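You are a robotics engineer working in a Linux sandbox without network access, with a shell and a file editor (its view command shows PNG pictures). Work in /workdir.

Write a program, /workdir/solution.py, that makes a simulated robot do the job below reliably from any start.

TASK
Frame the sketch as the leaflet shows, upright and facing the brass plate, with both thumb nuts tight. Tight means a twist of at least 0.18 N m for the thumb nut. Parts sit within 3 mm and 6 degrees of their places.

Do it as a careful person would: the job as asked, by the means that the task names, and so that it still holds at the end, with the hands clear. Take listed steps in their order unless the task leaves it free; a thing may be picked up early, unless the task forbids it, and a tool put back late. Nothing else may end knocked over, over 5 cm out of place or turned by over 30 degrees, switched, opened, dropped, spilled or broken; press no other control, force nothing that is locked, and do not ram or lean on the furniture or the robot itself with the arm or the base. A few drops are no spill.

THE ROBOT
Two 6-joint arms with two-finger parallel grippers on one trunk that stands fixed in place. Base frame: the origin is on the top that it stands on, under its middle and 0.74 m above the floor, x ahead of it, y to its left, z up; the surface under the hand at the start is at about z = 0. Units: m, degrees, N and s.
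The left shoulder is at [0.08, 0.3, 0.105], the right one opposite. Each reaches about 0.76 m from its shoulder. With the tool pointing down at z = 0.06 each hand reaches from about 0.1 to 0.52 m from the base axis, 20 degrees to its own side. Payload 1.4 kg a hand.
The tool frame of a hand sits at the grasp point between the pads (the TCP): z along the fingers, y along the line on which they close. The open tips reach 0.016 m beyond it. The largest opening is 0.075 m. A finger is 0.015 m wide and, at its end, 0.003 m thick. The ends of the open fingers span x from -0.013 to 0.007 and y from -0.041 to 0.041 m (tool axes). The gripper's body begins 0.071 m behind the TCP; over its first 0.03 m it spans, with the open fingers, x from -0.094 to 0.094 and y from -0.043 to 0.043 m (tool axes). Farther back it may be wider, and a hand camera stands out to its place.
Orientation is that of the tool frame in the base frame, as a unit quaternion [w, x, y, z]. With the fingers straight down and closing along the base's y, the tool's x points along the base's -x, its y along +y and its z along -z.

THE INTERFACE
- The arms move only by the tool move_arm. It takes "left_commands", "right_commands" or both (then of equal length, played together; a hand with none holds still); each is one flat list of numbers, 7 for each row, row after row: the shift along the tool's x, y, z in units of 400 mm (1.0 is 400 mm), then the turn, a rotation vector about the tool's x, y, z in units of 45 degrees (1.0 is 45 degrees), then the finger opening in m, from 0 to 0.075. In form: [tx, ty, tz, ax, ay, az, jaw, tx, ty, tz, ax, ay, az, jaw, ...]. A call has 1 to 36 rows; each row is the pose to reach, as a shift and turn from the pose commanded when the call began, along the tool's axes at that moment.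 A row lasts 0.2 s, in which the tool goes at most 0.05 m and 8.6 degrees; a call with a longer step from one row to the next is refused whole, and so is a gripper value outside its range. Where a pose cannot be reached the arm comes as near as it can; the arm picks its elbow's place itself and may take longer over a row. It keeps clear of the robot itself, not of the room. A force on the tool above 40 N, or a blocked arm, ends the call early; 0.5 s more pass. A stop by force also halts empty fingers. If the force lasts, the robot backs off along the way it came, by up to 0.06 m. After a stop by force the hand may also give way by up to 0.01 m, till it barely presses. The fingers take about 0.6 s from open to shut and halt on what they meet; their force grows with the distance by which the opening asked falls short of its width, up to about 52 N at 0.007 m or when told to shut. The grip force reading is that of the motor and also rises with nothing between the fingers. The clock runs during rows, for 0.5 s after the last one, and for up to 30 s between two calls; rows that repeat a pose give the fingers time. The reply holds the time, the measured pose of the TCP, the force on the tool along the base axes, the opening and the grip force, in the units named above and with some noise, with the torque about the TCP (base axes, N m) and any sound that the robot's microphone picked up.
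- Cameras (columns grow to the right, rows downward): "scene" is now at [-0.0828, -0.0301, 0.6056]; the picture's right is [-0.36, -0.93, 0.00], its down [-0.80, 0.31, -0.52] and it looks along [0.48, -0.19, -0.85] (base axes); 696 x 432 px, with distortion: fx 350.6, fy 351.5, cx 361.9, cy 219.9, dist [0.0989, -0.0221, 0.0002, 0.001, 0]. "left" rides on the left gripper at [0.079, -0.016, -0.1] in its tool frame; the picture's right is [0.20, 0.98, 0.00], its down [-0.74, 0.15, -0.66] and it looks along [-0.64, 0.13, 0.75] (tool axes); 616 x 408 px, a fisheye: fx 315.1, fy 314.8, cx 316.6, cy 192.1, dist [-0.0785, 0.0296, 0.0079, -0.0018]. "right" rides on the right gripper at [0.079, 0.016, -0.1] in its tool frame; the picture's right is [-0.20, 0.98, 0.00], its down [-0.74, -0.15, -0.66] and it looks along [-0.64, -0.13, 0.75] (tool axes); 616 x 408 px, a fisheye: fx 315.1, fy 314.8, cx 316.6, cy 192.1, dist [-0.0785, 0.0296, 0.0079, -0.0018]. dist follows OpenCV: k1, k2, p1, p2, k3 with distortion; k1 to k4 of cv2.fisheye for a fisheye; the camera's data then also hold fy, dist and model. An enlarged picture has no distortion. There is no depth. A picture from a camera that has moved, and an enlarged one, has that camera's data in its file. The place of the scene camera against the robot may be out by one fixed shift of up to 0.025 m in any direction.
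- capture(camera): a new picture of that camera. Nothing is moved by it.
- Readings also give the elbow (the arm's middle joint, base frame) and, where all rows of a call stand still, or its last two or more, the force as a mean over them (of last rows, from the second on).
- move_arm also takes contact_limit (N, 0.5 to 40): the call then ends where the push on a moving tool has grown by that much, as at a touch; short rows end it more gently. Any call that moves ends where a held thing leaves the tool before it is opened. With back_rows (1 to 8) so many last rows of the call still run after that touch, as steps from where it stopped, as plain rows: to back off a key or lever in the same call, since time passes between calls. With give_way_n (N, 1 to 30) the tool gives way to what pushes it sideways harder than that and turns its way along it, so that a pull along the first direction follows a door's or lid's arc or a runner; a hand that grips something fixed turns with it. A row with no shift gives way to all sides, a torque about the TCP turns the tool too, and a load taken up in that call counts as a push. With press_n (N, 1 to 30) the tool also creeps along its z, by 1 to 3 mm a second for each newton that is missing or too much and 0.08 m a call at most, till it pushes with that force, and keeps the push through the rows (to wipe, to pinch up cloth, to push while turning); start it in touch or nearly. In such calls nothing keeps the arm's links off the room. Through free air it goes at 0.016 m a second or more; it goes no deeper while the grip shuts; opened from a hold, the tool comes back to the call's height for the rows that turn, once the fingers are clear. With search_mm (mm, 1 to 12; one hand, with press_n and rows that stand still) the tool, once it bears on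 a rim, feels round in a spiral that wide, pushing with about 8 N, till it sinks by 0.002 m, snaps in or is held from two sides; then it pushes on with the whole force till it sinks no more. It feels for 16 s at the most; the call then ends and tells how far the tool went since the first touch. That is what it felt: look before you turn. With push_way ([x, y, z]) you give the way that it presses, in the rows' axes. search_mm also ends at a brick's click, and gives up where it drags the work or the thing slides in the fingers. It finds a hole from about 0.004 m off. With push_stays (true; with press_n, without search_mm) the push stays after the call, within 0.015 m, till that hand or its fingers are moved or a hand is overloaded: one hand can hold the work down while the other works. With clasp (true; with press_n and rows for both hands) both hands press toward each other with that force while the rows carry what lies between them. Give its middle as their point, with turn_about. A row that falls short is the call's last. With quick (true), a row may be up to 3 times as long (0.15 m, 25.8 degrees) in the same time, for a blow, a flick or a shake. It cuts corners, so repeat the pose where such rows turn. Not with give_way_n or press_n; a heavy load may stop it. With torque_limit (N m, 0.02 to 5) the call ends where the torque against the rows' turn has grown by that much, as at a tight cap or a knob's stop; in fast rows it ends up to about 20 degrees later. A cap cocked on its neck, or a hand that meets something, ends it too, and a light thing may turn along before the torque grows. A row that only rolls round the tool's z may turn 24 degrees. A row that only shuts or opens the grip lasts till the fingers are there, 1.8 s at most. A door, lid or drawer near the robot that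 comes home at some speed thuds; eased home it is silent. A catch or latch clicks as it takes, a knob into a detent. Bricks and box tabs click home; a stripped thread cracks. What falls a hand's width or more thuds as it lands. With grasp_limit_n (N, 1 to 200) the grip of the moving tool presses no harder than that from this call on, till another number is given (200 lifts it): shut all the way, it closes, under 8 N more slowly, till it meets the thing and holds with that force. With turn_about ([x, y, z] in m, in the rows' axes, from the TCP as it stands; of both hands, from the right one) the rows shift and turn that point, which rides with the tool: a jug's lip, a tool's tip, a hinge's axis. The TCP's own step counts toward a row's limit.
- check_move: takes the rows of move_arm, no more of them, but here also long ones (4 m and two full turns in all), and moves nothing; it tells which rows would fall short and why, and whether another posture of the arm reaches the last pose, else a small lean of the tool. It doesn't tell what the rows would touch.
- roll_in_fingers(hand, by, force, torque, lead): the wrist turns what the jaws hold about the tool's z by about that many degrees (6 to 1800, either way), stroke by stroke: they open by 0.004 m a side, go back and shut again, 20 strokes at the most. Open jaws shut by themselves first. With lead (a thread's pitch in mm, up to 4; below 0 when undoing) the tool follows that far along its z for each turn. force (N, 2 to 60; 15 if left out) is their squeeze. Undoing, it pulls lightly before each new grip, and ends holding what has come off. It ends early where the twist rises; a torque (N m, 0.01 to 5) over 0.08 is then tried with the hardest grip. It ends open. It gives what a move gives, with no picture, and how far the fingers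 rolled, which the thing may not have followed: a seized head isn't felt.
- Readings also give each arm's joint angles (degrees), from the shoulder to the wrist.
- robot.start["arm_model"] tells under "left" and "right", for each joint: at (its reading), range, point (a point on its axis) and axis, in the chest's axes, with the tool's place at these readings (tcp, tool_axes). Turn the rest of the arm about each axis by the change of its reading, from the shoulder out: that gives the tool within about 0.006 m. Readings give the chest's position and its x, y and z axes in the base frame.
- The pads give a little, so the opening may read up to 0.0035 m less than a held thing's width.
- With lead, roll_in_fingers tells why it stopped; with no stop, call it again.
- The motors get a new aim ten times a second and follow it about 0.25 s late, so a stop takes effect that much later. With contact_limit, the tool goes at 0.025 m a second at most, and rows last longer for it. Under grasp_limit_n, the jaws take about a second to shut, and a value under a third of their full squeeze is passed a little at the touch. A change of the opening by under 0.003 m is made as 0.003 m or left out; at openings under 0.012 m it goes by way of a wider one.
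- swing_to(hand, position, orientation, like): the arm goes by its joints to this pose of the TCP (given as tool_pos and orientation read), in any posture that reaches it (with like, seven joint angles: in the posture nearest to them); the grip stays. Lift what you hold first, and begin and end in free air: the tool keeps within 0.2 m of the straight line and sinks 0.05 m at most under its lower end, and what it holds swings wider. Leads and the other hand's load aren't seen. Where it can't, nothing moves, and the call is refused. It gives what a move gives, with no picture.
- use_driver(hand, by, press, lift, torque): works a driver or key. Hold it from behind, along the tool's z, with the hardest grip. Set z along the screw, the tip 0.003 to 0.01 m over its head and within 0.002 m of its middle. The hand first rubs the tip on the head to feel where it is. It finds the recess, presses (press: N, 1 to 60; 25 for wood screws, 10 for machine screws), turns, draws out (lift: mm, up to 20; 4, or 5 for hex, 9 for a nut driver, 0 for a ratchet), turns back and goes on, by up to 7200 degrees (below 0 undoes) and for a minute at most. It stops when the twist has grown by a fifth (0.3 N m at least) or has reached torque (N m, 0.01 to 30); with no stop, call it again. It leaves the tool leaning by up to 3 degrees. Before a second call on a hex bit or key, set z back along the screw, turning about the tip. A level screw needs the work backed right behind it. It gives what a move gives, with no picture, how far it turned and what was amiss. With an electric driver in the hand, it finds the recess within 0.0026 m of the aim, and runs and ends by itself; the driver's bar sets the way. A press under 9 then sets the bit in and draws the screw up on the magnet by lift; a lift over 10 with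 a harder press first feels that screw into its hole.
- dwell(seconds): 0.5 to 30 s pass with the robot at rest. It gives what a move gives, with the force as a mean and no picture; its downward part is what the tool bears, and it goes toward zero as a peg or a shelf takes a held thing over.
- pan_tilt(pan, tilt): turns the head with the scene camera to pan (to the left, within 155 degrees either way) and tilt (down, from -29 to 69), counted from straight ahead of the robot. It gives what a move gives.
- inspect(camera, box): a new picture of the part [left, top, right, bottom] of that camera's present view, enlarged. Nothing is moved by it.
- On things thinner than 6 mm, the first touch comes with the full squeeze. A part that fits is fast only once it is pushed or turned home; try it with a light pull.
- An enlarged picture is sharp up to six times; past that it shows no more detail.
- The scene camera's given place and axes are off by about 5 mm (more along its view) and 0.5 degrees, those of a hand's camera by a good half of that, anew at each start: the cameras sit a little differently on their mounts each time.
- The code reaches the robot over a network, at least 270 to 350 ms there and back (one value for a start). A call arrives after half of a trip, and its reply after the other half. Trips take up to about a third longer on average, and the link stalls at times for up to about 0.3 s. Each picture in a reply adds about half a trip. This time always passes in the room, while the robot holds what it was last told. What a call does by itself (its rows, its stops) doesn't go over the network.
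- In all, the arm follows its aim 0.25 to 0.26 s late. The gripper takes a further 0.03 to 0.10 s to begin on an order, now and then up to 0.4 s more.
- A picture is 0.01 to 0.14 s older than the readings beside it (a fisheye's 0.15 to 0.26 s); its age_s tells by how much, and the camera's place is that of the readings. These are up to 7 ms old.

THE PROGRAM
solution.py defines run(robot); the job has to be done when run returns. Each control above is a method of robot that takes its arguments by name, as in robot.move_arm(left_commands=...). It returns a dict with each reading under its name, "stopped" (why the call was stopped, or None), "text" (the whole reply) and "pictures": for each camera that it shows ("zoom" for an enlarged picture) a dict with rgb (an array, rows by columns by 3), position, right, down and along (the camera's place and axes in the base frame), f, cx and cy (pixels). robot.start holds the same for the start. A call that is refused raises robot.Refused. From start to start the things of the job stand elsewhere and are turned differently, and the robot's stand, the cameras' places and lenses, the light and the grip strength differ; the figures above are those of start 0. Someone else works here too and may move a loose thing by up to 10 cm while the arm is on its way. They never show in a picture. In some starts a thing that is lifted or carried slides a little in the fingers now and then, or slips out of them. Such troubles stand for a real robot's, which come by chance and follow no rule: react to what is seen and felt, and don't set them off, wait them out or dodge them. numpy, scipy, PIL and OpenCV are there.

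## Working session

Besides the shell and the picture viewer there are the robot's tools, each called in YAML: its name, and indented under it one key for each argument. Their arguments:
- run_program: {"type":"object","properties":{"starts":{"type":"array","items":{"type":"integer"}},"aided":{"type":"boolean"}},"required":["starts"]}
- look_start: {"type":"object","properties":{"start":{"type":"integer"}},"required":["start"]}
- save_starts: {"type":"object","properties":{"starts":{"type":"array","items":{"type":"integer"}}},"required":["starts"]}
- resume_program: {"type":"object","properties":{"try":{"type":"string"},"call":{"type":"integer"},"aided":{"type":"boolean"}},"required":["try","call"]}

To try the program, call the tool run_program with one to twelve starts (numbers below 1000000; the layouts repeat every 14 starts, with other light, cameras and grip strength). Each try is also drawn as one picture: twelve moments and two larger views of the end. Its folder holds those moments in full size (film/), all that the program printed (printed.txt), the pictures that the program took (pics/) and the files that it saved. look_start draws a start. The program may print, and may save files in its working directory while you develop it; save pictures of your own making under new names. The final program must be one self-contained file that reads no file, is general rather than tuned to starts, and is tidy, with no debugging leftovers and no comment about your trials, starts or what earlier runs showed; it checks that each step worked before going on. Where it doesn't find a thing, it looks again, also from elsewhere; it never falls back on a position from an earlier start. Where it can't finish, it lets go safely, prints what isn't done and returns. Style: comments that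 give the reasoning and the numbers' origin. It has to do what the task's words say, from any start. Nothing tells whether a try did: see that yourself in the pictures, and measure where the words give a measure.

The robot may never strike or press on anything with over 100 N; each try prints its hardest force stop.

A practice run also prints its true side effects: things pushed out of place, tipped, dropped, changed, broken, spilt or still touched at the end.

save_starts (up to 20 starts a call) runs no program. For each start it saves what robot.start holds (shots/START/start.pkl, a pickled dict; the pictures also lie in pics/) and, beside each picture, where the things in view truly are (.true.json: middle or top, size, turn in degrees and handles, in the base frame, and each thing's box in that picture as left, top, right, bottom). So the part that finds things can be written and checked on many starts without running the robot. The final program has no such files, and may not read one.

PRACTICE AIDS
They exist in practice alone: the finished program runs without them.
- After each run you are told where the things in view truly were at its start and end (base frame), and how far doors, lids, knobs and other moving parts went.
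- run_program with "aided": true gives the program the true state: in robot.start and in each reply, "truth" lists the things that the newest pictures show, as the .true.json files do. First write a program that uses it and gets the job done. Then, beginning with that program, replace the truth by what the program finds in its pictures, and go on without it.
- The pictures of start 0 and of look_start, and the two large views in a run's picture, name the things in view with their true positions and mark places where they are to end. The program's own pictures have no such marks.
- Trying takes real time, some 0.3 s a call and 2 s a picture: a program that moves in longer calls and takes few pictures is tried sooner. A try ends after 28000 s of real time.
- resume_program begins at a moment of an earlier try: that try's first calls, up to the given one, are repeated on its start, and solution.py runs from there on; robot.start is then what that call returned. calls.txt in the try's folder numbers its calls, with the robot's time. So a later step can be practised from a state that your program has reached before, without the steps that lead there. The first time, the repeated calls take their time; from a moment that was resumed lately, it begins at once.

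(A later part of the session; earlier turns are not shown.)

run_program:
  starts: [231,233,235,237,238,239,240,243,245,247]
  aided: true

```text
start 231: the program ran to its end; ended at 1126 s after 615 calls; force stops 0; side effects: none; picture: runs/080_start231/film.png
truly, at the start (base frame, m): frame base middle [0.128, -0.119, 0.073], turned 2.0 degrees; frame side middle [0.241, -0.263, 0.051], turned 152.0 degrees; frame side middle [0.42, -0.328, 0.051], turned 4.0 degrees; ball and cone sketch middle [0.434, -0.106, 0.053], turned -108.0 degrees; window mount middle [0.396, -0.093, 0.053], turned -108.0 degrees; acrylic pane middle [0.358, -0.081, 0.053], turned -108.0 degrees; top rail middle [0.342, 0.107, 0.007], turned -41.0 degrees; thumb nut middle [0.27, -0.136, 0.009], turned -8.0 degrees; manikin chest middle [0.351, 0.31, 0.05], turned -90.0 degrees; manikin forearm middle [0.281, 0.277, 0.052], turned -90.0 degrees; manikin forearm middle [0.281, 0.347, 0.052], turned -90.0 degrees; manikin thigh middle [0.351, 0.425, 0.05], turned -90.0 degrees; peg board middle [0.283, 0.35, 0.021], turned -90.0 degrees; manikin shin middle [0.288, 0.425, 0.05], turned -90.0 degrees; manikin upper arm middle [0.213, 0.313, 0.033], turned -90.0 degrees; sheet rack middle [0.394, -0.093, 0.012], turned -108.0 degrees
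truly, at the end (base frame, m): frame base middle [0.154, -0.03, 0.073], turned -86.0 degrees; frame side middle [0.148, 0.045, 0.067], turned 94.0 degrees; frame side middle [0.159, -0.106, 0.067], turned -86.0 degrees; ball and cone sketch middle [0.165, -0.03, 0.068], turned -86.0 degrees; window mount middle [0.154, -0.031, 0.068], turned -86.0 degrees; acrylic pane middle [0.143, -0.031, 0.068], turned -86.0 degrees; top rail middle [0.156, -0.029, 0.141], turned -84.0 degrees; thumb nut middle [0.27, -0.136, 0.009], turned -8.0 degrees; thumb nut middle [0.16, -0.402, 0.009], turned -4.0 degrees; manikin chest middle [0.351, 0.31, 0.05], turned -90.0 degrees; manikin forearm middle [0.281, 0.277, 0.052], turned -90.0 degrees; manikin forearm middle [0.281, 0.347, 0.052], turned -90.0 degrees; manikin thigh middle [0.351, 0.425, 0.05], turned -90.0 degrees; peg board middle [0.283, 0.35, 0.021], turned -90.0 degrees; manikin shin middle [0.288, 0.425, 0.05], turned -90.0 degrees; manikin upper arm middle [0.213, 0.313, 0.033], turned -90.0 degrees

start 233: the program ran to its end; ended at 1156 s after 533 calls; force stops 0; side effects: none; picture: runs/080_start233/film.png
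truly, at the start (base frame, m): frame base middle [0.098, -0.477, 0.073], turned -154.0 degrees; frame side middle [0.227, -0.316, 0.051], turned -16.0 degrees; frame side middle [0.405, -0.376, 0.051], turned 152.0 degrees; ball and cone sketch middle [0.431, -0.246, 0.053], turned -84.0 degrees; window mount middle [0.391, -0.25, 0.053], turned -84.0 degrees; acrylic pane middle [0.352, -0.254, 0.053], turned -84.0 degrees; top rail middle [0.263, -0.06, 0.007], turned 52.0 degrees; thumb nut middle [0.285, -0.249, 0.009], turned 156.0 degrees; thumb nut middle [0.284, -0.392, 0.009], turned 85.0 degrees; manikin thigh middle [0.351, 0.325, 0.05], turned -90.0 degrees; manikin chest middle [0.351, 0.21, 0.05], turned -90.0 degrees; sheet rack middle [0.389, -0.25, 0.012], turned -84.0 degrees; manikin shin middle [0.288, 0.325, 0.05], turned -90.0 degrees; manikin forearm middle [0.281, 0.247, 0.052], turned -90.0 degrees; peg board middle [0.283, 0.25, 0.021], turned -90.0 degrees; manikin forearm middle [0.281, 0.177, 0.052], turned -90.0 degrees
truly, at the end (base frame, m): frame base middle [0.17, -0.039, 0.073], turned 53.0 degrees; frame side middle [0.125, -0.1, 0.067], turned -127.0 degrees; frame side middle [0.216, 0.022, 0.067], turned 54.0 degrees; ball and cone sketch middle [0.18, -0.045, 0.068], turned -127.0 degrees; window mount middle [0.171, -0.039, 0.068], turned -127.0 degrees; acrylic pane middle [0.162, -0.033, 0.068], turned -127.0 degrees; top rail middle [0.171, -0.039, 0.125], turned 53.0 degrees; thumb nut middle [0.285, -0.249, 0.009], turned 156.0 degrees; thumb nut middle [0.284, -0.392, 0.009], turned 85.0 degrees; manikin thigh middle [0.351, 0.325, 0.05], turned -90.0 degrees; manikin chest middle [0.351, 0.21, 0.05], turned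 -90.0 degrees; manikin shin middle [0.288, 0.325, 0.05], turned -90.0 degrees; manikin forearm middle [0.281, 0.247, 0.052], turned -90.0 degrees; peg board middle [0.283, 0.25, 0.021], turned -90.0 degrees; manikin forearm middle [0.281, 0.177, 0.052], turned -90.0 degrees; manikin upper arm middle [0.213, 0.213, 0.033], turned -90.0 degrees

start 235: the program ran to its end; ended at 1441 s after 832 calls; force stops 0; side effects: none; picture: runs/080_start235/film.png
truly, at the start (base frame, m): frame base middle [0.376, -0.448, 0.073], turned -99.0 degrees; frame side middle [0.249, -0.407, 0.051], turned 87.0 degrees; frame side middle [0.171, -0.445, 0.051], turned 64.0 degrees; ball and cone sketch middle [0.415, -0.197, 0.053], turned -107.0 degrees; window mount middle [0.382, -0.186, 0.053], turned -107.0 degrees; acrylic pane middle [0.344, -0.175, 0.053], turned -107.0 degrees; top rail middle [0.131, -0.124, 0.007], turned 21.0 degrees; thumb nut middle [0.216, -0.243, 0.009], turned 114.0 degrees; thumb nut middle [0.27, -0.493, 0.009], turned 30.0 degrees; manikin thigh middle [0.351, 0.325, 0.05], turned -90.0 degrees; manikin chest middle [0.351, 0.21, 0.05], turned -90.0 degrees; manikin shin middle [0.288, 0.325, 0.05], turned -90.0 degrees; manikin forearm middle [0.281, 0.247, 0.052], turned -90.0 degrees; peg board middle [0.283, 0.25, 0.021], turned -90.0 degrees; manikin forearm middle [0.281, 0.177, 0.052], turned -90.0 degrees; manikin upper arm middle [0.213, 0.213, 0.033], turned -90.0 degrees
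truly, at the end (base frame, m): frame base middle [0.261, -0.075, 0.073], turned -109.0 degrees; frame side middle [0.236, -0.147, 0.067], turned -109.0 degrees; frame side middle [0.285, -0.003, 0.067], turned 70.0 degrees; ball and cone sketch middle [0.271, -0.079, 0.068], turned -109.0 degrees; window mount middle [0.261, -0.075, 0.068], turned -109.0 degrees; acrylic pane middle [0.25, -0.072, 0.068], turned -109.0 degrees; top rail middle [0.261, -0.076, 0.125], turned 71.0 degrees; thumb nut middle [0.216, -0.243, 0.009], turned 114.0 degrees; manikin thigh middle [0.351, 0.325, 0.05], turned -90.0 degrees; manikin chest middle [0.351, 0.21, 0.05], turned -90.0 degrees; manikin shin middle [0.288, 0.325, 0.05], turned -90.0 degrees; manikin forearm middle [0.281, 0.247, 0.052], turned -90.0 degrees; peg board middle [0.283, 0.25, 0.021], turned -90.0 degrees; manikin forearm middle [0.281, 0.177, 0.052], turned -90.0 degrees; manikin upper arm middle [0.213, 0.213, 0.033], turned -90.0 degrees; manikin leaflet middle [0.569, 0.44, 0.133], turned -90.0 degrees

start 237: the program ran to its end; ended at 999 s after 435 calls; force stops 0; side effects: none; picture: runs/080_start237/film.png
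truly, at the start (base frame, m): frame base middle [0.19, -0.1, 0.073], turned -99.0 degrees; frame side middle [0.329, -0.316, 0.051], turned -21.0 degrees; frame side middle [0.389, -0.367, 0.051], turned -34.0 degrees; ball and cone sketch middle [0.384, -0.115, 0.053], turned -73.0 degrees; window mount middle [0.346, -0.126, 0.053], turned -73.0 degrees; acrylic pane middle [0.308, -0.138, 0.053], turned -73.0 degrees; top rail middle [0.247, 0.132, 0.007], turned 163.0 degrees; thumb nut middle [0.1, -0.073, 0.009], turned 51.0 degrees; thumb nut middle [0.281, -0.276, 0.009], turned 174.0 degrees; manikin chest middle [0.301, 0.36, 0.05], turned -90.0 degrees; framing leaflet middle [0.552, -0.213, 0.133], turned -88.0 degrees; manikin forearm middle [0.231, 0.327, 0.052], turned -90.0 degrees; manikin forearm middle [0.231, 0.397, 0.052], turned -90.0 degrees; sheet rack middle [0.344, -0.127, 0.012], turned -73.0 degrees; manikin thigh middle [0.301, 0.475, 0.05], turned -90.0 degrees; peg board middle [0.233, 0.4, 0.021], turned -90.0 degrees
truly, at the end (base frame, m): frame base middle [0.201, -0.042, 0.073], turned -96.0 degrees; frame side middle [0.21, 0.034, 0.067], turned 83.0 degrees; frame side middle [0.193, -0.118, 0.067], turned -96.0 degrees; ball and cone sketch middle [0.212, -0.044, 0.068], turned -96.0 degrees; window mount middle [0.201, -0.043, 0.068], turned -96.0 degrees; acrylic pane middle [0.19, -0.04, 0.068], turned -96.0 degrees; top rail middle [0.202, -0.041, 0.125], turned -96.0 degrees; thumb nut middle [0.1, -0.073, 0.009], turned 51.0 degrees; thumb nut middle [0.281, -0.276, 0.009], turned 174.0 degrees; manikin chest middle [0.301, 0.36, 0.05], turned -90.0 degrees; manikin forearm middle [0.231, 0.327, 0.052], turned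 -90.0 degrees; manikin forearm middle [0.231, 0.397, 0.052], turned -90.0 degrees; manikin thigh middle [0.301, 0.475, 0.05], turned -90.0 degrees; peg board middle [0.233, 0.4, 0.021], turned -90.0 degrees; manikin shin middle [0.238, 0.475, 0.05], turned -90.0 degrees; manikin upper arm middle [0.163, 0.363, 0.033], turned -90.0 degrees

start 238: the program ran to its end; ended at 1314 s after 683 calls; force stops 5, the hardest at 45 N; side effects: fr rail is still touched; picture: runs/080_start238/film.png
truly, at the start (base frame, m): frame base middle [0.248, -0.14, 0.073], turned -89.0 degrees; frame side middle [0.163, -0.452, 0.051], turned -73.0 degrees; frame side middle [0.151, -0.144, 0.018], turned 126.0 degrees; ball and cone sketch middle [0.419, -0.072, 0.053], turned -84.0 degrees; window mount middle [0.379, -0.076, 0.053], turned -84.0 degrees; acrylic pane middle [0.34, -0.08, 0.053], turned -84.0 degrees; top rail middle [0.186, 0.103, 0.007], turned -9.0 degrees; thumb nut middle [0.113, -0.113, 0.009], turned -145.0 degrees; thumb nut middle [0.361, -0.305, 0.009], turned 15.0 degrees; manikin chest middle [0.351, 0.31, 0.05], turned -90.0 degrees; manikin forearm middle [0.281, 0.277, 0.052], turned -90.0 degrees; manikin forearm middle [0.281, 0.347, 0.052], turned -90.0 degrees; manikin thigh middle [0.351, 0.425, 0.05], turned -90.0 degrees; peg board middle [0.283, 0.35, 0.021], turned -90.0 degrees; manikin shin middle [0.288, 0.425, 0.05], turned -90.0 degrees; manikin upper arm middle [0.213, 0.313, 0.033], turned -90.0 degrees
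truly, at the end (base frame, m): frame base middle [0.264, -0.448, 0.075], turned -140.0 degrees; frame side middle [0.322, -0.399, 0.07], turned 39.0 degrees; frame side middle [0.206, -0.497, 0.07], turned -140.0 degrees; ball and cone sketch middle [0.271, -0.456, 0.072], turned -140.0 degrees; window mount middle [0.264, -0.447, 0.071], turned -140.0 degrees; acrylic pane middle [0.257, -0.439, 0.07], turned -140.0 degrees; top rail middle [0.283, -0.326, 0.111], turned -61.0 degrees; thumb nut middle [0.113, -0.113, 0.009], turned -145.0 degrees; thumb nut middle [0.361, -0.305, 0.009], turned 15.0 degrees; manikin chest middle [0.351, 0.31, 0.05], turned -90.0 degrees; manikin forearm middle [0.281, 0.277, 0.052], turned -90.0 degrees; manikin forearm middle [0.281, 0.347, 0.052], turned -90.0 degrees; manikin thigh middle [0.351, 0.425, 0.05], turned -90.0 degrees; peg board middle [0.283, 0.35, 0.021], turned -90.0 degrees; manikin shin middle [0.288, 0.425, 0.05], turned -90.0 degrees; manikin upper arm middle [0.213, 0.313, 0.033], turned -90.0 degrees

start 239: the program ran to its end; ended at 1058 s after 631 calls; force stops 0; side effects: none; picture: runs/080_start239/film.png
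truly, at the start (base frame, m): frame base middle [0.252, -0.126, 0.073], turned -91.0 degrees; frame side middle [0.225, -0.462, 0.051], turned -70.0 degrees; frame side middle [0.159, -0.19, 0.051], turned 119.0 degrees; ball and cone sketch middle [0.41, -0.13, 0.053], turned -90.0 degrees; window mount middle [0.37, -0.13, 0.053], turned -90.0 degrees; acrylic pane middle [0.33, -0.13, 0.053], turned -90.0 degrees; top rail middle [0.246, 0.094, 0.007], turned 103.0 degrees; thumb nut middle [0.428, -0.281, 0.009], turned -163.0 degrees; thumb nut middle [0.285, -0.401, 0.009], turned -113.0 degrees; manikin chest middle [0.351, 0.31, 0.05], turned -90.0 degrees; manikin forearm middle [0.281, 0.277, 0.052], turned -90.0 degrees; manikin forearm middle [0.281, 0.347, 0.052], turned -90.0 degrees; sheet rack middle [0.368, -0.13, 0.012], turned -90.0 degrees; manikin thigh middle [0.351, 0.425, 0.05], turned -90.0 degrees; peg board middle [0.283, 0.35, 0.021], turned -90.0 degrees; manikin shin middle [0.288, 0.425, 0.05], turned -90.0 degrees
truly, at the end (base frame, m): frame base middle [0.252, -0.126, 0.073], turned -91.0 degrees; frame side middle [0.253, -0.05, 0.067], turned 88.0 degrees; frame side middle [0.251, -0.202, 0.067], turned -91.0 degrees; ball and cone sketch middle [0.263, -0.127, 0.068], turned -91.0 degrees; window mount middle [0.252, -0.126, 0.068], turned -91.0 degrees; acrylic pane middle [0.24, -0.123, 0.134], turned -91.0 degrees; top rail middle [0.246, 0.094, 0.007], turned 103.0 degrees; thumb nut middle [0.428, -0.281, 0.009], turned -163.0 degrees; thumb nut middle [0.285, -0.401, 0.009], turned -113.0 degrees; manikin chest middle [0.351, 0.31, 0.05], turned -90.0 degrees; sheet rack middle [0.368, -0.13, 0.012], turned -90.0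 degrees; manikin forearm middle [0.281, 0.277, 0.052], turned -90.0 degrees; manikin forearm middle [0.281, 0.347, 0.052], turned -90.0 degrees; manikin thigh middle [0.351, 0.425, 0.05], turned -90.0 degrees; peg board middle [0.283, 0.35, 0.021], turned -90.0 degrees; manikin shin middle [0.288, 0.425, 0.05], turned -90.0 degrees

start 240: the program ran to its end; ended at 1467 s after 778 calls; force stops 0; side effects: none; picture: runs/080_start240/film.png
truly, at the start (base frame, m): frame base middle [0.167, -0.143, 0.073], turned 97.0 degrees; frame side middle [0.201, -0.331, 0.051], turned 18.0 degrees; frame side middle [0.37, -0.305, 0.051], turned -101.0 degrees; ball and cone sketch middle [0.412, -0.08, 0.053], turned -99.0 degrees; window mount middle [0.372, -0.074, 0.053], turned -99.0 degrees; acrylic pane middle [0.333, -0.068, 0.053], turned -99.0 degrees; top rail middle [0.291, 0.148, 0.007], turned -23.0 degrees; thumb nut middle [0.332, -0.226, 0.009], turned 137.0 degrees; thumb nut middle [0.19, 0.019, 0.009], turned 31.0 degrees; manikin chest middle [0.351, 0.41, 0.05], turned -90.0 degrees; manikin forearm middle [0.281, 0.377, 0.052], turned -90.0 degrees; manikin forearm middle [0.281, 0.447, 0.052], turned -90.0 degrees; peg board middle [0.283, 0.45, 0.021], turned -90.0 degrees; manikin upper arm middle [0.213, 0.413, 0.033], turned -90.0 degrees; manikin thigh middle [0.351, 0.525, 0.05], turned -90.0 degrees; sheet rack middle [0.37, -0.074, 0.012], turned -99.0 degrees
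truly, at the end (base frame, m): frame base middle [0.289, -0.232, 0.081], turned -174.0 degrees; frame side middle [0.213, -0.238, 0.076], turned -174.0 degrees; frame side middle [0.365, -0.222, 0.076], turned 6.0 degrees; ball and cone sketch middle [0.291, -0.241, 0.072], turned -174.0 degrees; window mount middle [0.29, -0.231, 0.076], turned -174.0 degrees; acrylic pane middle [0.288, -0.221, 0.081], turned -174.0 degrees; top rail middle [0.305, -0.413, 0.007], turned -114.0 degrees; thumb nut middle [0.338, -0.26, 0.009], turned 162.0 degrees; thumb nut middle [0.129, 0.098, 0.009], turned 54.0 degrees; manikin shin middle [0.288, 0.525, 0.05], turned -90.0 degrees; manikin forearm middle [0.281, 0.447, 0.052], turned -90.0 degrees; manikin upper arm middle [0.213, 0.413, 0.033], turned -90.0 degrees; manikin forearm middle [0.281, 0.377, 0.052], turned -90.0 degrees; manikin thigh middle [0.351, 0.525, 0.05], turned -90.0 degrees; peg board middle [0.283, 0.45, 0.021], turned -90.0 degrees; manikin chest middle [0.351, 0.41, 0.05], turned -90.0 degrees

start 243: the program ran to its end; ended at 2354 s after 1069 calls; force stops 0; side effects: none; picture: runs/080_start243/film.png
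truly, at the start (base frame, m): frame base middle [0.241, -0.283, 0.073], turned 177.0 degrees; frame side middle [0.33, -0.489, 0.051], turned 134.0 degrees; frame side middle [0.216, -0.111, 0.051], turned 35.0 degrees; ball and cone sketch middle [0.383, -0.116, 0.053], turned -81.0 degrees; window mount middle [0.343, -0.122, 0.053], turned -81.0 degrees; acrylic pane middle [0.304, -0.129, 0.053], turned -81.0 degrees; top rail middle [0.26, 0.055, 0.007], turned 3.0 degrees; thumb nut middle [0.421, -0.37, 0.009], turned 178.0 degrees; manikin chest middle [0.351, 0.31, 0.05], turned -90.0 degrees; manikin forearm middle [0.281, 0.277, 0.052], turned -90.0 degrees; manikin forearm middle [0.281, 0.347, 0.052], turned -90.0 degrees; manikin thigh middle [0.351, 0.425, 0.05], turned -90.0 degrees; peg board middle [0.283, 0.35, 0.021], turned -90.0 degrees; manikin shin middle [0.288, 0.425, 0.05], turned -90.0 degrees; manikin upper arm middle [0.213, 0.313, 0.033], turned -90.0 degrees; sheet rack middle [0.341, -0.122, 0.012], turned -81.0 degrees
truly, at the end (base frame, m): frame base middle [0.189, -0.03, 0.073], turned -136.0 degrees; frame side middle [0.244, 0.022, 0.067], turned 44.0 degrees; frame side middle [0.134, -0.083, 0.067], turned -136.0 degrees; ball and cone sketch middle [0.197, -0.038, 0.068], turned -136.0 degrees; window mount middle [0.189, -0.031, 0.068], turned -136.0 degrees; acrylic pane middle [0.181, -0.023, 0.068], turned -136.0 degrees; top rail middle [0.172, -0.016, 0.123], turned 60.0 degrees; thumb nut middle [0.121, -0.386, 0.009], turned 59.0 degrees; thumb nut middle [0.421, -0.37, 0.009], turned 178.0 degrees; manikin chest middle [0.351, 0.31, 0.05], turned -90.0 degrees; manikin forearm middle [0.281, 0.277, 0.052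], turned -90.0 degrees; manikin forearm middle [0.281, 0.347, 0.052], turned -90.0 degrees; manikin thigh middle [0.351, 0.425, 0.05], turned -90.0 degrees; peg board middle [0.283, 0.35, 0.021], turned -90.0 degrees; manikin shin middle [0.288, 0.425, 0.05], turned -90.0 degrees; sheet rack middle [0.342, -0.122, 0.012], turned -81.0 degrees

start 245: the program ran to its end; ended at 2158 s after 1151 calls; force stops 0; side effects: none; picture: runs/080_start245/film.png
truly, at the start (base frame, m): frame base middle [0.128, -0.119, 0.073], turned 2.0 degrees; frame side middle [0.241, -0.263, 0.051], turned 152.0 degrees; frame side middle [0.42, -0.328, 0.051], turned 4.0 degrees; ball and cone sketch middle [0.434, -0.106, 0.053], turned -108.0 degrees; window mount middle [0.396, -0.093, 0.053], turned -108.0 degrees; acrylic pane middle [0.358, -0.081, 0.053], turned -108.0 degrees; top rail middle [0.342, 0.107, 0.007], turned -41.0 degrees; thumb nut middle [0.27, -0.136, 0.009], turned -8.0 degrees; manikin chest middle [0.351, 0.31, 0.05], turned -90.0 degrees; manikin forearm middle [0.281, 0.277, 0.052], turned -90.0 degrees; manikin forearm middle [0.281, 0.347, 0.052], turned -90.0 degrees; manikin thigh middle [0.351, 0.425, 0.05], turned -90.0 degrees; peg board middle [0.283, 0.35, 0.021], turned -90.0 degrees; manikin shin middle [0.288, 0.425, 0.05], turned -90.0 degrees; manikin upper arm middle [0.213, 0.313, 0.033], turned -90.0 degrees; sheet rack middle [0.394, -0.093, 0.012], turned -108.0 degrees
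truly, at the end (base frame, m): frame base middle [0.202, -0.132, 0.073], turned -119.0 degrees; frame side middle [0.238, -0.066, 0.067], turned 61.0 degrees; frame side middle [0.165, -0.198, 0.067], turned -118.0 degrees; ball and cone sketch middle [0.211, -0.137, 0.068], turned -119.0 degrees; window mount middle [0.201, -0.132, 0.068], turned -119.0 degrees; acrylic pane middle [0.192, -0.127, 0.068], turned -119.0 degrees; top rail middle [0.242, -0.211, 0.117], turned 173.0 degrees; thumb nut middle [0.27, -0.136, 0.009], turned -8.0 degrees; thumb nut middle [0.16, -0.402, 0.009], turned -4.0 degrees; manikin chest middle [0.351, 0.31, 0.05], turned -90.0 degrees; manikin forearm middle [0.281, 0.277, 0.052], turned -90.0 degrees; manikin forearm middle [0.281, 0.347, 0.052], turned -90.0 degrees; manikin thigh middle [0.351, 0.425, 0.05], turned -90.0 degrees; peg board middle [0.283, 0.35, 0.021], turned -90.0 degrees; manikin shin middle [0.288, 0.425, 0.05], turned -90.0 degrees; manikin upper arm middle [0.213, 0.313, 0.033], turned -90.0 degrees

start 247: the program ran to its end; ended at 1111 s after 821 calls; force stops 0; side effects: none; picture: runs/080_start247/film.png
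truly, at the start (base frame, m): frame base middle [0.098, -0.477, 0.073], turned -154.0 degrees; frame side middle [0.227, -0.316, 0.051], turned -16.0 degrees; frame side middle [0.405, -0.376, 0.051], turned 152.0 degrees; ball and cone sketch middle [0.431, -0.246, 0.053], turned -84.0 degrees; window mount middle [0.391, -0.25, 0.053], turned -84.0 degrees; acrylic pane middle [0.352, -0.254, 0.053], turned -84.0 degrees; top rail middle [0.263, -0.06, 0.007], turned 52.0 degrees; thumb nut middle [0.285, -0.249, 0.009], turned 156.0 degrees; thumb nut middle [0.284, -0.392, 0.009], turned 85.0 degrees; manikin thigh middle [0.351, 0.325, 0.05], turned -90.0 degrees; manikin chest middle [0.351, 0.21, 0.05], turned -90.0 degrees; sheet rack middle [0.389, -0.25, 0.012], turned -84.0 degrees; manikin shin middle [0.288, 0.325, 0.05], turned -90.0 degrees; manikin forearm middle [0.281, 0.247, 0.052], turned -90.0 degrees; peg board middle [0.283, 0.25, 0.021], turned -90.0 degrees; manikin forearm middle [0.281, 0.177, 0.052], turned -90.0 degrees
truly, at the end (base frame, m): frame base middle [0.261, -0.113, 0.073], turned -110.0 degrees; frame side middle [0.233, -0.128, 0.032], turned 157.0 degrees; frame side middle [0.288, -0.041, 0.067], turned 70.0 degrees; ball and cone sketch middle [0.431, -0.246, 0.053], turned -84.0 degrees; window mount middle [0.391, -0.25, 0.053], turned -84.0 degrees; acrylic pane middle [0.352, -0.254, 0.053], turned -84.0 degrees; top rail middle [0.145, -0.013, 0.007], turned 72.0 degrees; thumb nut middle [0.285, -0.249, 0.009], turned 156.0 degrees; thumb nut middle [0.284, -0.392, 0.009], turned 85.0 degrees; manikin forearm middle [0.281, 0.247, 0.052], turned -90.0 degrees; manikin shin middle [0.288, 0.325, 0.05], turned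 -90.0 degrees; manikin thigh middle [0.351, 0.325, 0.05], turned -90.0 degrees; manikin chest middle [0.351, 0.21, 0.05], turned -90.0 degrees; manikin forearm middle [0.281, 0.177, 0.052], turned -90.0 degrees; manikin upper arm middle [0.213, 0.213, 0.033], turned -90.0 degrees; peg board middle [0.283, 0.25, 0.021], turned -90.0 degrees
```

```bash
cd /workdir && ls && ls dev && wc -l src/* && ls runs | tail -30
```

```text
dev
pics
runs
shots
solution.py
src
start0
__pycache__
b1.py
b2.py
build.py
cand.py
ctl.py
d1.py
d2.py
dbg.py
dry.py
dryall
ed.py
ends.py
f
f1.py
f2.py
f3.py
f4.py
f5.py
f6.py
final.py
geo.py
harness.py
k1.py
k2.py
k3.py
l
layouts.pkl
lint.py
ll
m1.py
m2.py
m3.py
m4.py
main.py
main_old.py
map.py
measure.py
mem.py
n1.py
n2.py
n3.py
n3own.py
n4.py
n5.py
n6.py
n7.py
over.py
plan.py
plan2.py
plan3.py
plan4.py
pv
r1.py
resid.py
rob.py
s1.py
s2.py
s3.py
s4.py
sab.py
sm
solution_047.py
solution_075.py
src_bak_ctx
src_bak_ctx2
src_bak_ctx3
src_bak_ctx4
src_bak_ctx5
src_bak_ctx6
t1.py
t10.py
t11.py
t12.py
t2.py
t3.py
t4.py
t5.py
t6.py
t7.py
t8.py
t9.py
trk.py
tw.py
tw2
twx.py
twy.py
v
viz.py
wrap.py
wrap_inject.py
wrap_plain.py
    19 src/00_head.py
   147 src/10_geometry.py
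   194 src/20_shapes.py
   169 src/30_belief.py
   290 src/40_pictures.py
   258 src/50_arm.py
   272 src/60_scene.py
   371 src/70_plans.py
   435 src/80_handling.py
   382 src/90_job.py
  2537 total
075_start316
075_start317
075_start318
075_start319
075_start320
075_start321
076_start231
076_start232
076_start233
076_start234
076_start235
076_start236
076_start237
076_start238
076_start239
076_start240
076_start241
077_start237
078_start237
079_start237
080_start231
080_start233
080_start235
080_start237
080_start238
080_start239
080_start240
080_start243
080_start245
080_start247
```

```bash
cd /workdir && cat src/90_job*
```

```text
# ---------------------------------------------------------------- the leaflet's steps

LEAD, NUT_OPENING = 1 * MM, 38 * MM
FREE_TURNS = 5.75   # a nut runs down 6 mm of thread before it bears on the rail
BEARING = 0.15      # N m as read; a nut that runs free shows under 0.1
TIGHT = 0.32        # N m as read: the 0.18 asked for, up to 0.1 for the wrist's own friction, and 0.04 for noise


class Framer(Handler):
    def lower(self, seat, height, **options):
        self.arm.straight(self.tool_for(self.base.pose @ shift(z=height) @ seat), **options)
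        log("lowered to", height / MM, fmt(inv(shift(z=height) @ seat) @ self.arm.load.seen_from(self.base)))

    def bring(self, part, seats, rise):
        """Takes the part to above one of the seats, and returns which."""
        arm, goals = self.arm, self.base.pose @ np.array(seats)
        if arm.load is part:
            best = range_left(arm.tool.readings_for(self.tool_for(shift(z=rise) @ goals))).argmax()
        else:
            best = norm((goals - self.fetch(part, goals, rise)).reshape(-1, 16)).argmin()
        self.target = part, seats[best]
        self.go(self.readings_for(self.tool_for(shift(z=rise + 8 * MM) @ goals[best])))
        return seats[best]

    def enter(self, level, feet, tolerance, depth, *targets, tilt=0.0):
        """Gets the held part's feet, its holes or corners, onto the rods or into the grooves.
        level() is its pose as they just arrive there. Tilted, it enters with one foot after the other."""
        arm, part = self.arm, self.arm.load
        feet = np.array(sorted(feet, key=lambda foot: norm(apply(level(), foot) - arm.foot)))
        # Its first foot keeps 0.7 mm inward, which leaves the second one room when the tilt is gone.
        way = np.sign(feet[0, 0]) * (tilt > 0)
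        tilted = pose(p=feet[0] - way * 0.7 * MM * EX) @ spin(1, way * tilt) @ pose(p=-feet[0])

        def offsets():
            return apply(inv(level()) @ part.pose, feet) - feet

        def touching(foot):
            row = np.r_[EZ, np.cross(foot, EZ)][None] / (0.5 * MM)
            rim = inv(level()) @ self.base.pose
            return lambda M: (apply(rim @ M, [foot])[:, 2] / (0.5 * MM), row)

        self.make_sure(self.base, self.head)
        self.watch(*targets)
        for aside in np.array([(0, 0, 0), (0, 0, 0), EY, -EY, EX, -EX]) * tolerance * 2 * MM:
            self.aim(lambda: level() @ shift(*aside) @ tilted, feet[0], np.array(tolerance) * MM, *targets)
            log("before", offsets().ravel() / MM)
            arm.dip(apply(part.pose, feet), offsets()[:, 2] + depth)
            log("dipped", offsets().ravel() / MM, fmt(inv(level()) @ part.pose))
            self.watch(*targets)
            log("  seen", offsets().ravel() / MM, fmt(inv(level()) @ part.pose))
            if (offsets()[:, 2] < -depth / 2).all() and (norm(offsets()[:, :2]) < 3 * MM).all():
                return
            # A foot that rests on the rim tells its height, and so its distance from the head's camera.
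            heights = abs(offsets()[:, 2])
            if heights.min() < depth / 2:
                arm.tool.unsettle()
                self.belief.update(part, self.base, touching(feet[heights.argmin()]))
                log("  touch", offsets().ravel() / MM)
            arm.straight(self.tool_for(shift(z=HOVER + 2 * MM) @ level() @ tilted))
        raise Trouble(f"the {part.name} doesn't go in")

    def over_rods(self, seat):
        return lambda: self.base.pose @ shift(z=ROD_TOP - seat[2, 3]) @ seat

    def over_grooves(self, seat):
        """The sides have some play, so a sheet goes by their grooves rather than by the base."""
        def level():
            ends = [apply(side.seen_from(self.base), (-5 * MM, seat[1, 3] * side.local[0, 0], 102 * MM))
                    for side in self.sides]
            left, right = sorted(ends, key=lambda end: end[0])
            return self.base.pose @ shift(*(left + right)[:2] / 2, SIDE_TOP) @ spin(2, heading(right - left))
        return level

    def sits(self, part, seat):
        """Looks with both cameras whether the part is in its seat."""
        part.put(self.base, seat, spread((0.7, 0.7, 1.5), (0.4, 0.4, 1.5)))
        seen = [self.look(camera, part, self.base) for camera in (self.arm.camera, self.head)]
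        log("seated", seen, fmt(inv(seat) @ part.seen_from(self.base)))
        off = unstep(inv(seat) @ part.seen_from(self.base))
        off[2] = max(off[2], 0)   # it can't be too deep
        return True in seen and (abs(off) < spread(2.5, 4)).all()

    def press_home(self, seat):
        """Lowers the held part until it rests. Its play on the rod, 0.7 degrees, lets it catch on a rim;
        then it is wiggled in, pressed lightly enough to slide."""
        arm, part, height = self.arm, self.arm.load, 0
        for tilt in np.array([0, 1, 1.5, 2, 2.5]) * DEG:
            if tilt:
                hand = self.tool_for(self.base.pose @ shift(z=height - 1.5 * MM) @ seat)
                angles = np.linspace(0, 4 * np.pi, 36)
                tilts = spin(2, angles) @ spin(0, tilt * np.sin(angles / 4) ** 2) @ spin(2, -angles)
                arm.play(arm.tool.readings_for(pose(p=hand[:3, 3]) @ tilts @ pose(hand[:3, :3])))
                self.base.slide(0.5, 0.3)
            self.lower(seat, -2 * MM, mm_a_row=3)
            self.watch(self.base)
            log("pressed", fmt(inv(seat) @ part.seen_from(self.base)))
            height = (inv(seat) @ part.seen_from(self.base))[2, 3]
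            if height < 2.2 * MM:
                return
        raise Trouble(f"the {part.name} doesn't go home")

    def leave(self, seat, width=None):
        """Lets the held part go. If it doesn't sit then, it is taken out again."""
        part = self.arm.load
        left_at = part.seen_from(self.base)
        self.let_go(self.base, width)
        if self.sits(part, seat) or self.view_from_above(part) and self.sits(part, seat):
            return
        part.put(self.base, left_at, spread(3, 4))
        self.take(part, Carry(0, np.eye(4), self.grip, seat), width)
        raise Trouble(f"the {part.name} didn't sit right")

    def mounted(self, parts, end=0):
        """Those of the parts that are in the frame, at that end of the base."""
        return [part for part in parts if part.found and part.parent is self.base and part.local[0, 3] * end >= 0]

    def place_base(self):
        """Puts the base where the arm reaches every seat well."""
        for part in self.loose:
            self.next_of([part])   # without all of them, there is no point in beginning
        base = self.base
        site, blockers = plan_site(self)
        if site is None:
            raise Trouble("there is no good place to build the frame")
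        for part in blockers:
            self.put_aside(part, base.shape, [site])
        if np.allclose(site, base.pose, atol=2 * MM):
            return
        haul = plan_haul(self, site, self.picks(base))
        if haul is None:
            return self.set_down(self.fetch(base, [site], base.lift))
        carry, way, blockers = haul
        for side in blockers:
            self.put_aside(side, base.shape, way)
        self.move(base, carry)

    def fit_side(self, end):
        if self.mounted(self.sides, end):
            return
        seat = self.bring(self.next_of(self.sides), [SIDE_SEATS[end]], SIDE_RISE)
        self.enter(self.over_rods(seat), [HOLE_X * EX], (0.8, 0.8, 2), 8 * MM, self.base)
        for height in (0.07, 0.015):
            self.lower(seat, height)
            self.check_hold()
        self.press_home(seat)
        self.leave(seat)

    def fit_sheet(self, sheet, seat):
        if self.mounted([sheet]):
            return
        self.bring(self.next_of([sheet]), [seat], SHEET_RISE)
        self.enter(self.over_grooves(seat), np.outer((-70 * MM, 70 * MM), EX), (0.8, 0.4, 2), 9 * MM,
                   *self.sides, self.base, tilt=3.5 * DEG)
        self.lower(seat, 0.06)
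        self.check_hold()
        # Only the fingers' thin ends fit between two sheets, and there is no room to open them far.
        self.lower(seat, 5 * MM)
        self.leave(seat, 7 * MM)

    def fit_rail(self):
        if self.mounted([self.rail]):
            return
        seat = self.bring(self.next_of([self.rail]), [RAIL_SEAT @ twin for twin in self.rail.shape.twins], RAIL_RISE)
        self.enter(self.over_rods(seat), np.outer((-ROD_X, ROD_X), EX), (0.8, 0.7, 2), 8 * MM,
                   self.base, *self.sides, tilt=2 * DEG)
        self.press_home(seat)
        self.leave(seat)

    def start_nut(self, end):
        """The nut slides 6 mm down the rod before its thread takes."""
        if self.mounted(self.nuts, end):
            return
        nut = self.next_of(self.nuts)
        seat = self.bring(nut, [NUT_SEATS[end] @ twin for twin in nut.shape.twins], NUT_RISE)
        self.enter(self.over_rods(seat), [np.zeros(3)], (0.6, 0.6, 2), 6 * MM, self.base, self.rail)
        self.let_go(self.base)
        nut.put(self.base, shift(z=6 * MM) @ NUT_SEATS[end], spread((0.4, 0.4, 1.5), (0.5, 0.5, 0)))
        nut.turns = 0.0
        self.make_sure(nut)
        log("nut on", fmt(nut.seen_from(self.base)))

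    def hands_on(self, nut, angles, above=2 * MM):
        """The tool's poses on a nut that is on its rod, turned to these headings. The pads creep down
        by up to 2 mm under a push, and fingertips that rubbed on the rail would feel like a tight nut."""
        (x, _, z), base = nut.seen_from(self.base)[:3, 3], self.base.pose
        return base @ shift(np.sign(x) * ROD_X, 0, z + above) @ spin(2, angles - heading(base[:3, 0])) @ NUT_GRIPS[0].pose

    def longest_stroke(self, nut):
        """Its first and last angle, clockwise from above."""
        arm = self.arm
        angles = heading(nut.pose[:3, 3] - arm.foot) + np.arange(85, -86, -5) * DEG
        q = arm.tool.readings_for(self.hands_on(nut, angles))
        gaps = Room.now(self, without=[nut, self.rail, self.base]).clearance(q, NUT_OPENING)
        fine = (range_left(q) > 2 * DEG) & (gaps > 4 * MM)
        strokes = [list(group) for ok, group in itertools.groupby(range(len(q)), fine.__getitem__) if ok]
        stroke = max(strokes, key=len, default=[])
        if len(stroke) < 8:
            raise Trouble("there is no room to turn the thumb nut")
        log("stroke", 5 * len(stroke) - 5)
        return angles[stroke[0]], angles[stroke[-1]]

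    def turn_about(self, nut, start, stop, push=0.0, **options):
        """Turns the hand about the rod, and pushes down on it with so many newtons. Returns the twist."""
        arm = self.arm
        angles = np.linspace(start, stop, int(abs(stop - start) / (7 * DEG)) + 2)[1:]
        path = arm.tool.readings_for(self.hands_on(nut, angles))
        arm.follow(path - push * arm.point_slopes(nut.pose[:3, 3])[2] / STIFFNESS, **options)
        log("  turned", round((start - stop) / DEG), round(nut.turns, 2), arm.reply["right_torque"], arm.reply["right_contact_force"], arm.width)
        return arm.reply["right_torque"][2]

    def tighten_nut(self, end):
        """Turns the nut stroke by stroke about its rod, and feels for the twist."""
        self.start_nut(end)   # in case it has come off
        arm, base, nut, self.target = self.arm, self.base, self.mounted(self.nuts, end)[0], None
        first, last = self.longest_stroke(nut)
        angle, twists, stood = (first + last) / 2, [0.0], base.pose
        self.choose_opening(NUT_OPENING)
        self.go(self.readings_for(self.hands_on(nut, angle, 0.025)))
        self.make_sure(nut)
        arm.straight(self.hands_on(nut, angle))

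        def tight():
            """The twist comes and goes as the pads ride over the knurl, so the two highest readings count."""
            return sum(sorted(twists)[-2:]) > 2 * TIGHT

        def in_vain():
            """Once the nut bears on the rail, the twist grows by 0.1 N m with each step, unless something turns along."""
            turned_along = abs(heading((inv(stood) @ base.pose)[:3, 0])) > 6 * DEG
            return turned_along or sum(twist > BEARING for twist in twists) > 7 or len(twists) > 150

        while not tight() and not in_vain():
            self.turn_about(nut, angle, first)
            base.slide(0.3, 0.2)
            nut.loosen(spread((0, 0, 0.3), 0))
            self.look(arm.camera, nut, self.rail)
            log("nut", fmt(nut.seen_from(base)), fmt(inv(self.hands_on(nut, first)) @ arm.tool.pose))
            arm.set_jaw(0)
            if abs(arm.width - 0.0245) > 3 * MM:
                raise Trouble("the fingers missed the thumb nut")
            angle = first if self.setbacks else np.clip(first - 2 * np.pi * (FREE_TURNS - nut.turns), last, first)
            if angle < first:
                self.turn_about(nut, first, angle, 1, torque_limit=0.2)
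            while angle > last + 4 * DEG and not tight() and not in_vain():   # the rest goes in short steps
                start, angle = angle, max(angle - 10 * DEG, last)
                # The push keeps the frame from turning along on the table: 10 N hold 0.25 N m, and 18 N hold 0.36.
                twists.append(self.turn_about(nut, start, angle, 18 + self.setbacks if twists[-1] > BEARING else 10))
                if twists[-1] > BEARING:
                    base.loosen(spread((0.7, 0.7, 0), (0, 0, 4)), shift(end * ROD_X))
                    self.look(self.head, base, self.rail)
            self.turn_about(nut, angle, angle)
            nut.turns += (first - angle) / (2 * np.pi)
            nut.local = shift(z=-LEAD * (first - angle) / (2 * np.pi)) @ nut.local
            arm.set_jaw(NUT_OPENING)
        arm.rise(0.03)
        base.slide(1.5, 1.5)
        self.make_sure(base, self.head)
        if not tight():
            raise Trouble("the thumb nut doesn't get tight")
        if not self.sits(nut, NUT_SEATS[end]) and nut.turns < FREE_TURNS - 2:
            raise Unfinished("a thumb nut is tight before it is down")

    # -- setbacks

    def back_off(self):
        """Lifts the hand clear. A part that has left it is in its seat, or else has to be searched for."""
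        arm, part = self.arm, self.arm.load
        if part is self.base and arm.width > 1 * MM:
            return self.lay_down()
        if part is not None and arm.width > 1 * MM:
            frame = self.base.corners() if self.base.found else part.corners() + 1
            height = ABOVE_RODS if cdist(part.corners()[:, :2], frame[:, :2]).min() < 0.08 else part.lift
            return arm.rise(max(height - part.corners()[:, 2].min(), 1 * MM))
        part, seat = self.target or (None, None)
        if part is not None and self.base.found and norm((inv(seat) @ part.seen_from(self.base))[:2, 3]) < 0.01:
            part.put(self.base, seat)
        for other in self.parts():
            if other.parent is arm.tool:
                other.parent = None
        arm.load = None
        arm.set_jaw(max(arm.jaw, arm.width + 5 * MM))
        arm.rise(0.06)
        if part is not None and self.mounted([part]):
            self.check_landing(part, seat)
        self.find_sheets()

    def check_landing(self, part, seat):
        """For a part that has dropped over its seat. A side that lies turned on its pocket's rim looks much
        like one that sits, so it is always fitted anew. A rail that has jammed on the rods is taken off again."""
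        if part not in self.sides and self.sits(part, shift(z=6 * MM * (part in self.nuts)) @ seat):
            return
        for left, right in np.array([(13, 13), (4, 23), (23, 4)]) * MM if part is self.rail else ():
            jammed = shift(z=(left + right) / 2) @ seat
            jammed[:3, :3] = spin(1, (left - right) / (2 * ROD_X))[:3, :3] @ seat[:3, :3]
            part.put(self.base, jammed, spread((1, 1.5, 5), (4, 3, 1)))
            if self.look(self.head, part, self.base) and self.look(self.arm.camera, part) is not False:
                log("jammed", fmt(inv(seat) @ part.seen_from(self.base)))
                return self.take(part, Carry(0, np.eye(4), self.grip, seat))
        part.parent = None

    def free_hand(self, sheets_too):
        part = self.arm.load
        if part is not None and (sheets_too or part not in self.sheets):
            self.take_stock()
            self.check_hold()
            self.return_sheet() if part in self.sheets else self.put_back()
        if self.arm.hand == "left":
            self.change_arms()

    def return_sheet(self):
        sheet = self.arm.load
        slot = self.slot_of(sheet) @ spin(0, 2 * DEG)
        self.go(self.readings_for(self.tool_for(self.rack.pose @ shift(z=0.03) @ slot)))
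        self.enter(lambda: self.rack.pose @ shift(z=19 * MM) @ slot, np.outer((-70 * MM, 70 * MM), EX), (0.8, 0.4, 2),
                   12 * MM, self.rack, tilt=2 * DEG)
        self.let_go(self.rack)
        self.expect_in_rack(sheet)

    def attempt(self, step, *arguments):
        for self.setbacks in range(12):
            try:
                if self.setbacks:
                    self.back_off()
                self.target = None
                self.free_hand(sheets_too=self.setbacks == 3)
                self.take_stock()
                if self.arm.load is None:
                    self.tidy_up()
                return step(*arguments)
            except Trouble as trouble:
                print(f"{trouble}; trying again")
                log("TROUBLE", trouble)
        raise Unfinished("too many setbacks")

    def lay_down(self):
        """For a part whose hold is in doubt: lowers it until it touches something, and lets it go there."""
        arm, part = self.arm, self.arm.load
        drop = max(part.corners()[:, 2].min(), 0) + 3 * MM
        path = arm.tool.readings_for(np.array([shift(z=-z) @ arm.tool.pose for z in np.linspace(0, drop, 20)]))
        with contextlib.suppress(Stopped):
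            arm.follow(path, contact_limit=20)   # above what the joints' friction shows
        self.let_go(self.table)
        part.parent = None

    def withdraw(self):
        """Ends with empty hands, well above everything."""
        for self.setbacks in range(5):
            try:
                if self.arm.load is not None and self.setbacks > 2:
                    self.lay_down()
                elif self.arm.load is not None or self.setbacks:
                    self.back_off()
                self.free_hand(sheets_too=True)
                return self.go(self.lookout(0))
            except Trouble as trouble:
                print(trouble)

    def begin(self):
        """The first picture gives the table's colour. Then the hand goes up, before anything is known."""
        self.snap(self.head)
        self.arm.glide(self.arm.q - np.array([0, 30, 0, 0, 0, 0]) * DEG)
        self.attempt(self.set_bounds)

    def steps(self):
        """In the leaflet's order. The base's end -1 is the far one, which is easier done first."""
        return [("base", self.place_base), ("first side", self.fit_side, -1), ("second side", self.fit_side, 1),
                *[(sheet.name, self.fit_sheet, sheet, seat) for sheet, seat in zip(self.sheets, SHEET_SEATS)],
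                ("top rail", self.fit_rail),
                ("first thumb nut", self.start_nut, -1), ("tightening it", self.tighten_nut, -1),
                ("second thumb nut", self.start_nut, 1), ("tightening it", self.tighten_nut, 1)]


def run(robot):
    framer = Framer(robot)
    steps = framer.steps()
    try:
        framer.begin()
        while steps:
            framer.attempt(*steps[0][1:])
            steps.pop(0)
    except (Trouble, Unfinished) as reason:
        print(f"Stopped: {reason}. Not done:", ", ".join(name for name, *_ in steps))
    framer.withdraw()
```

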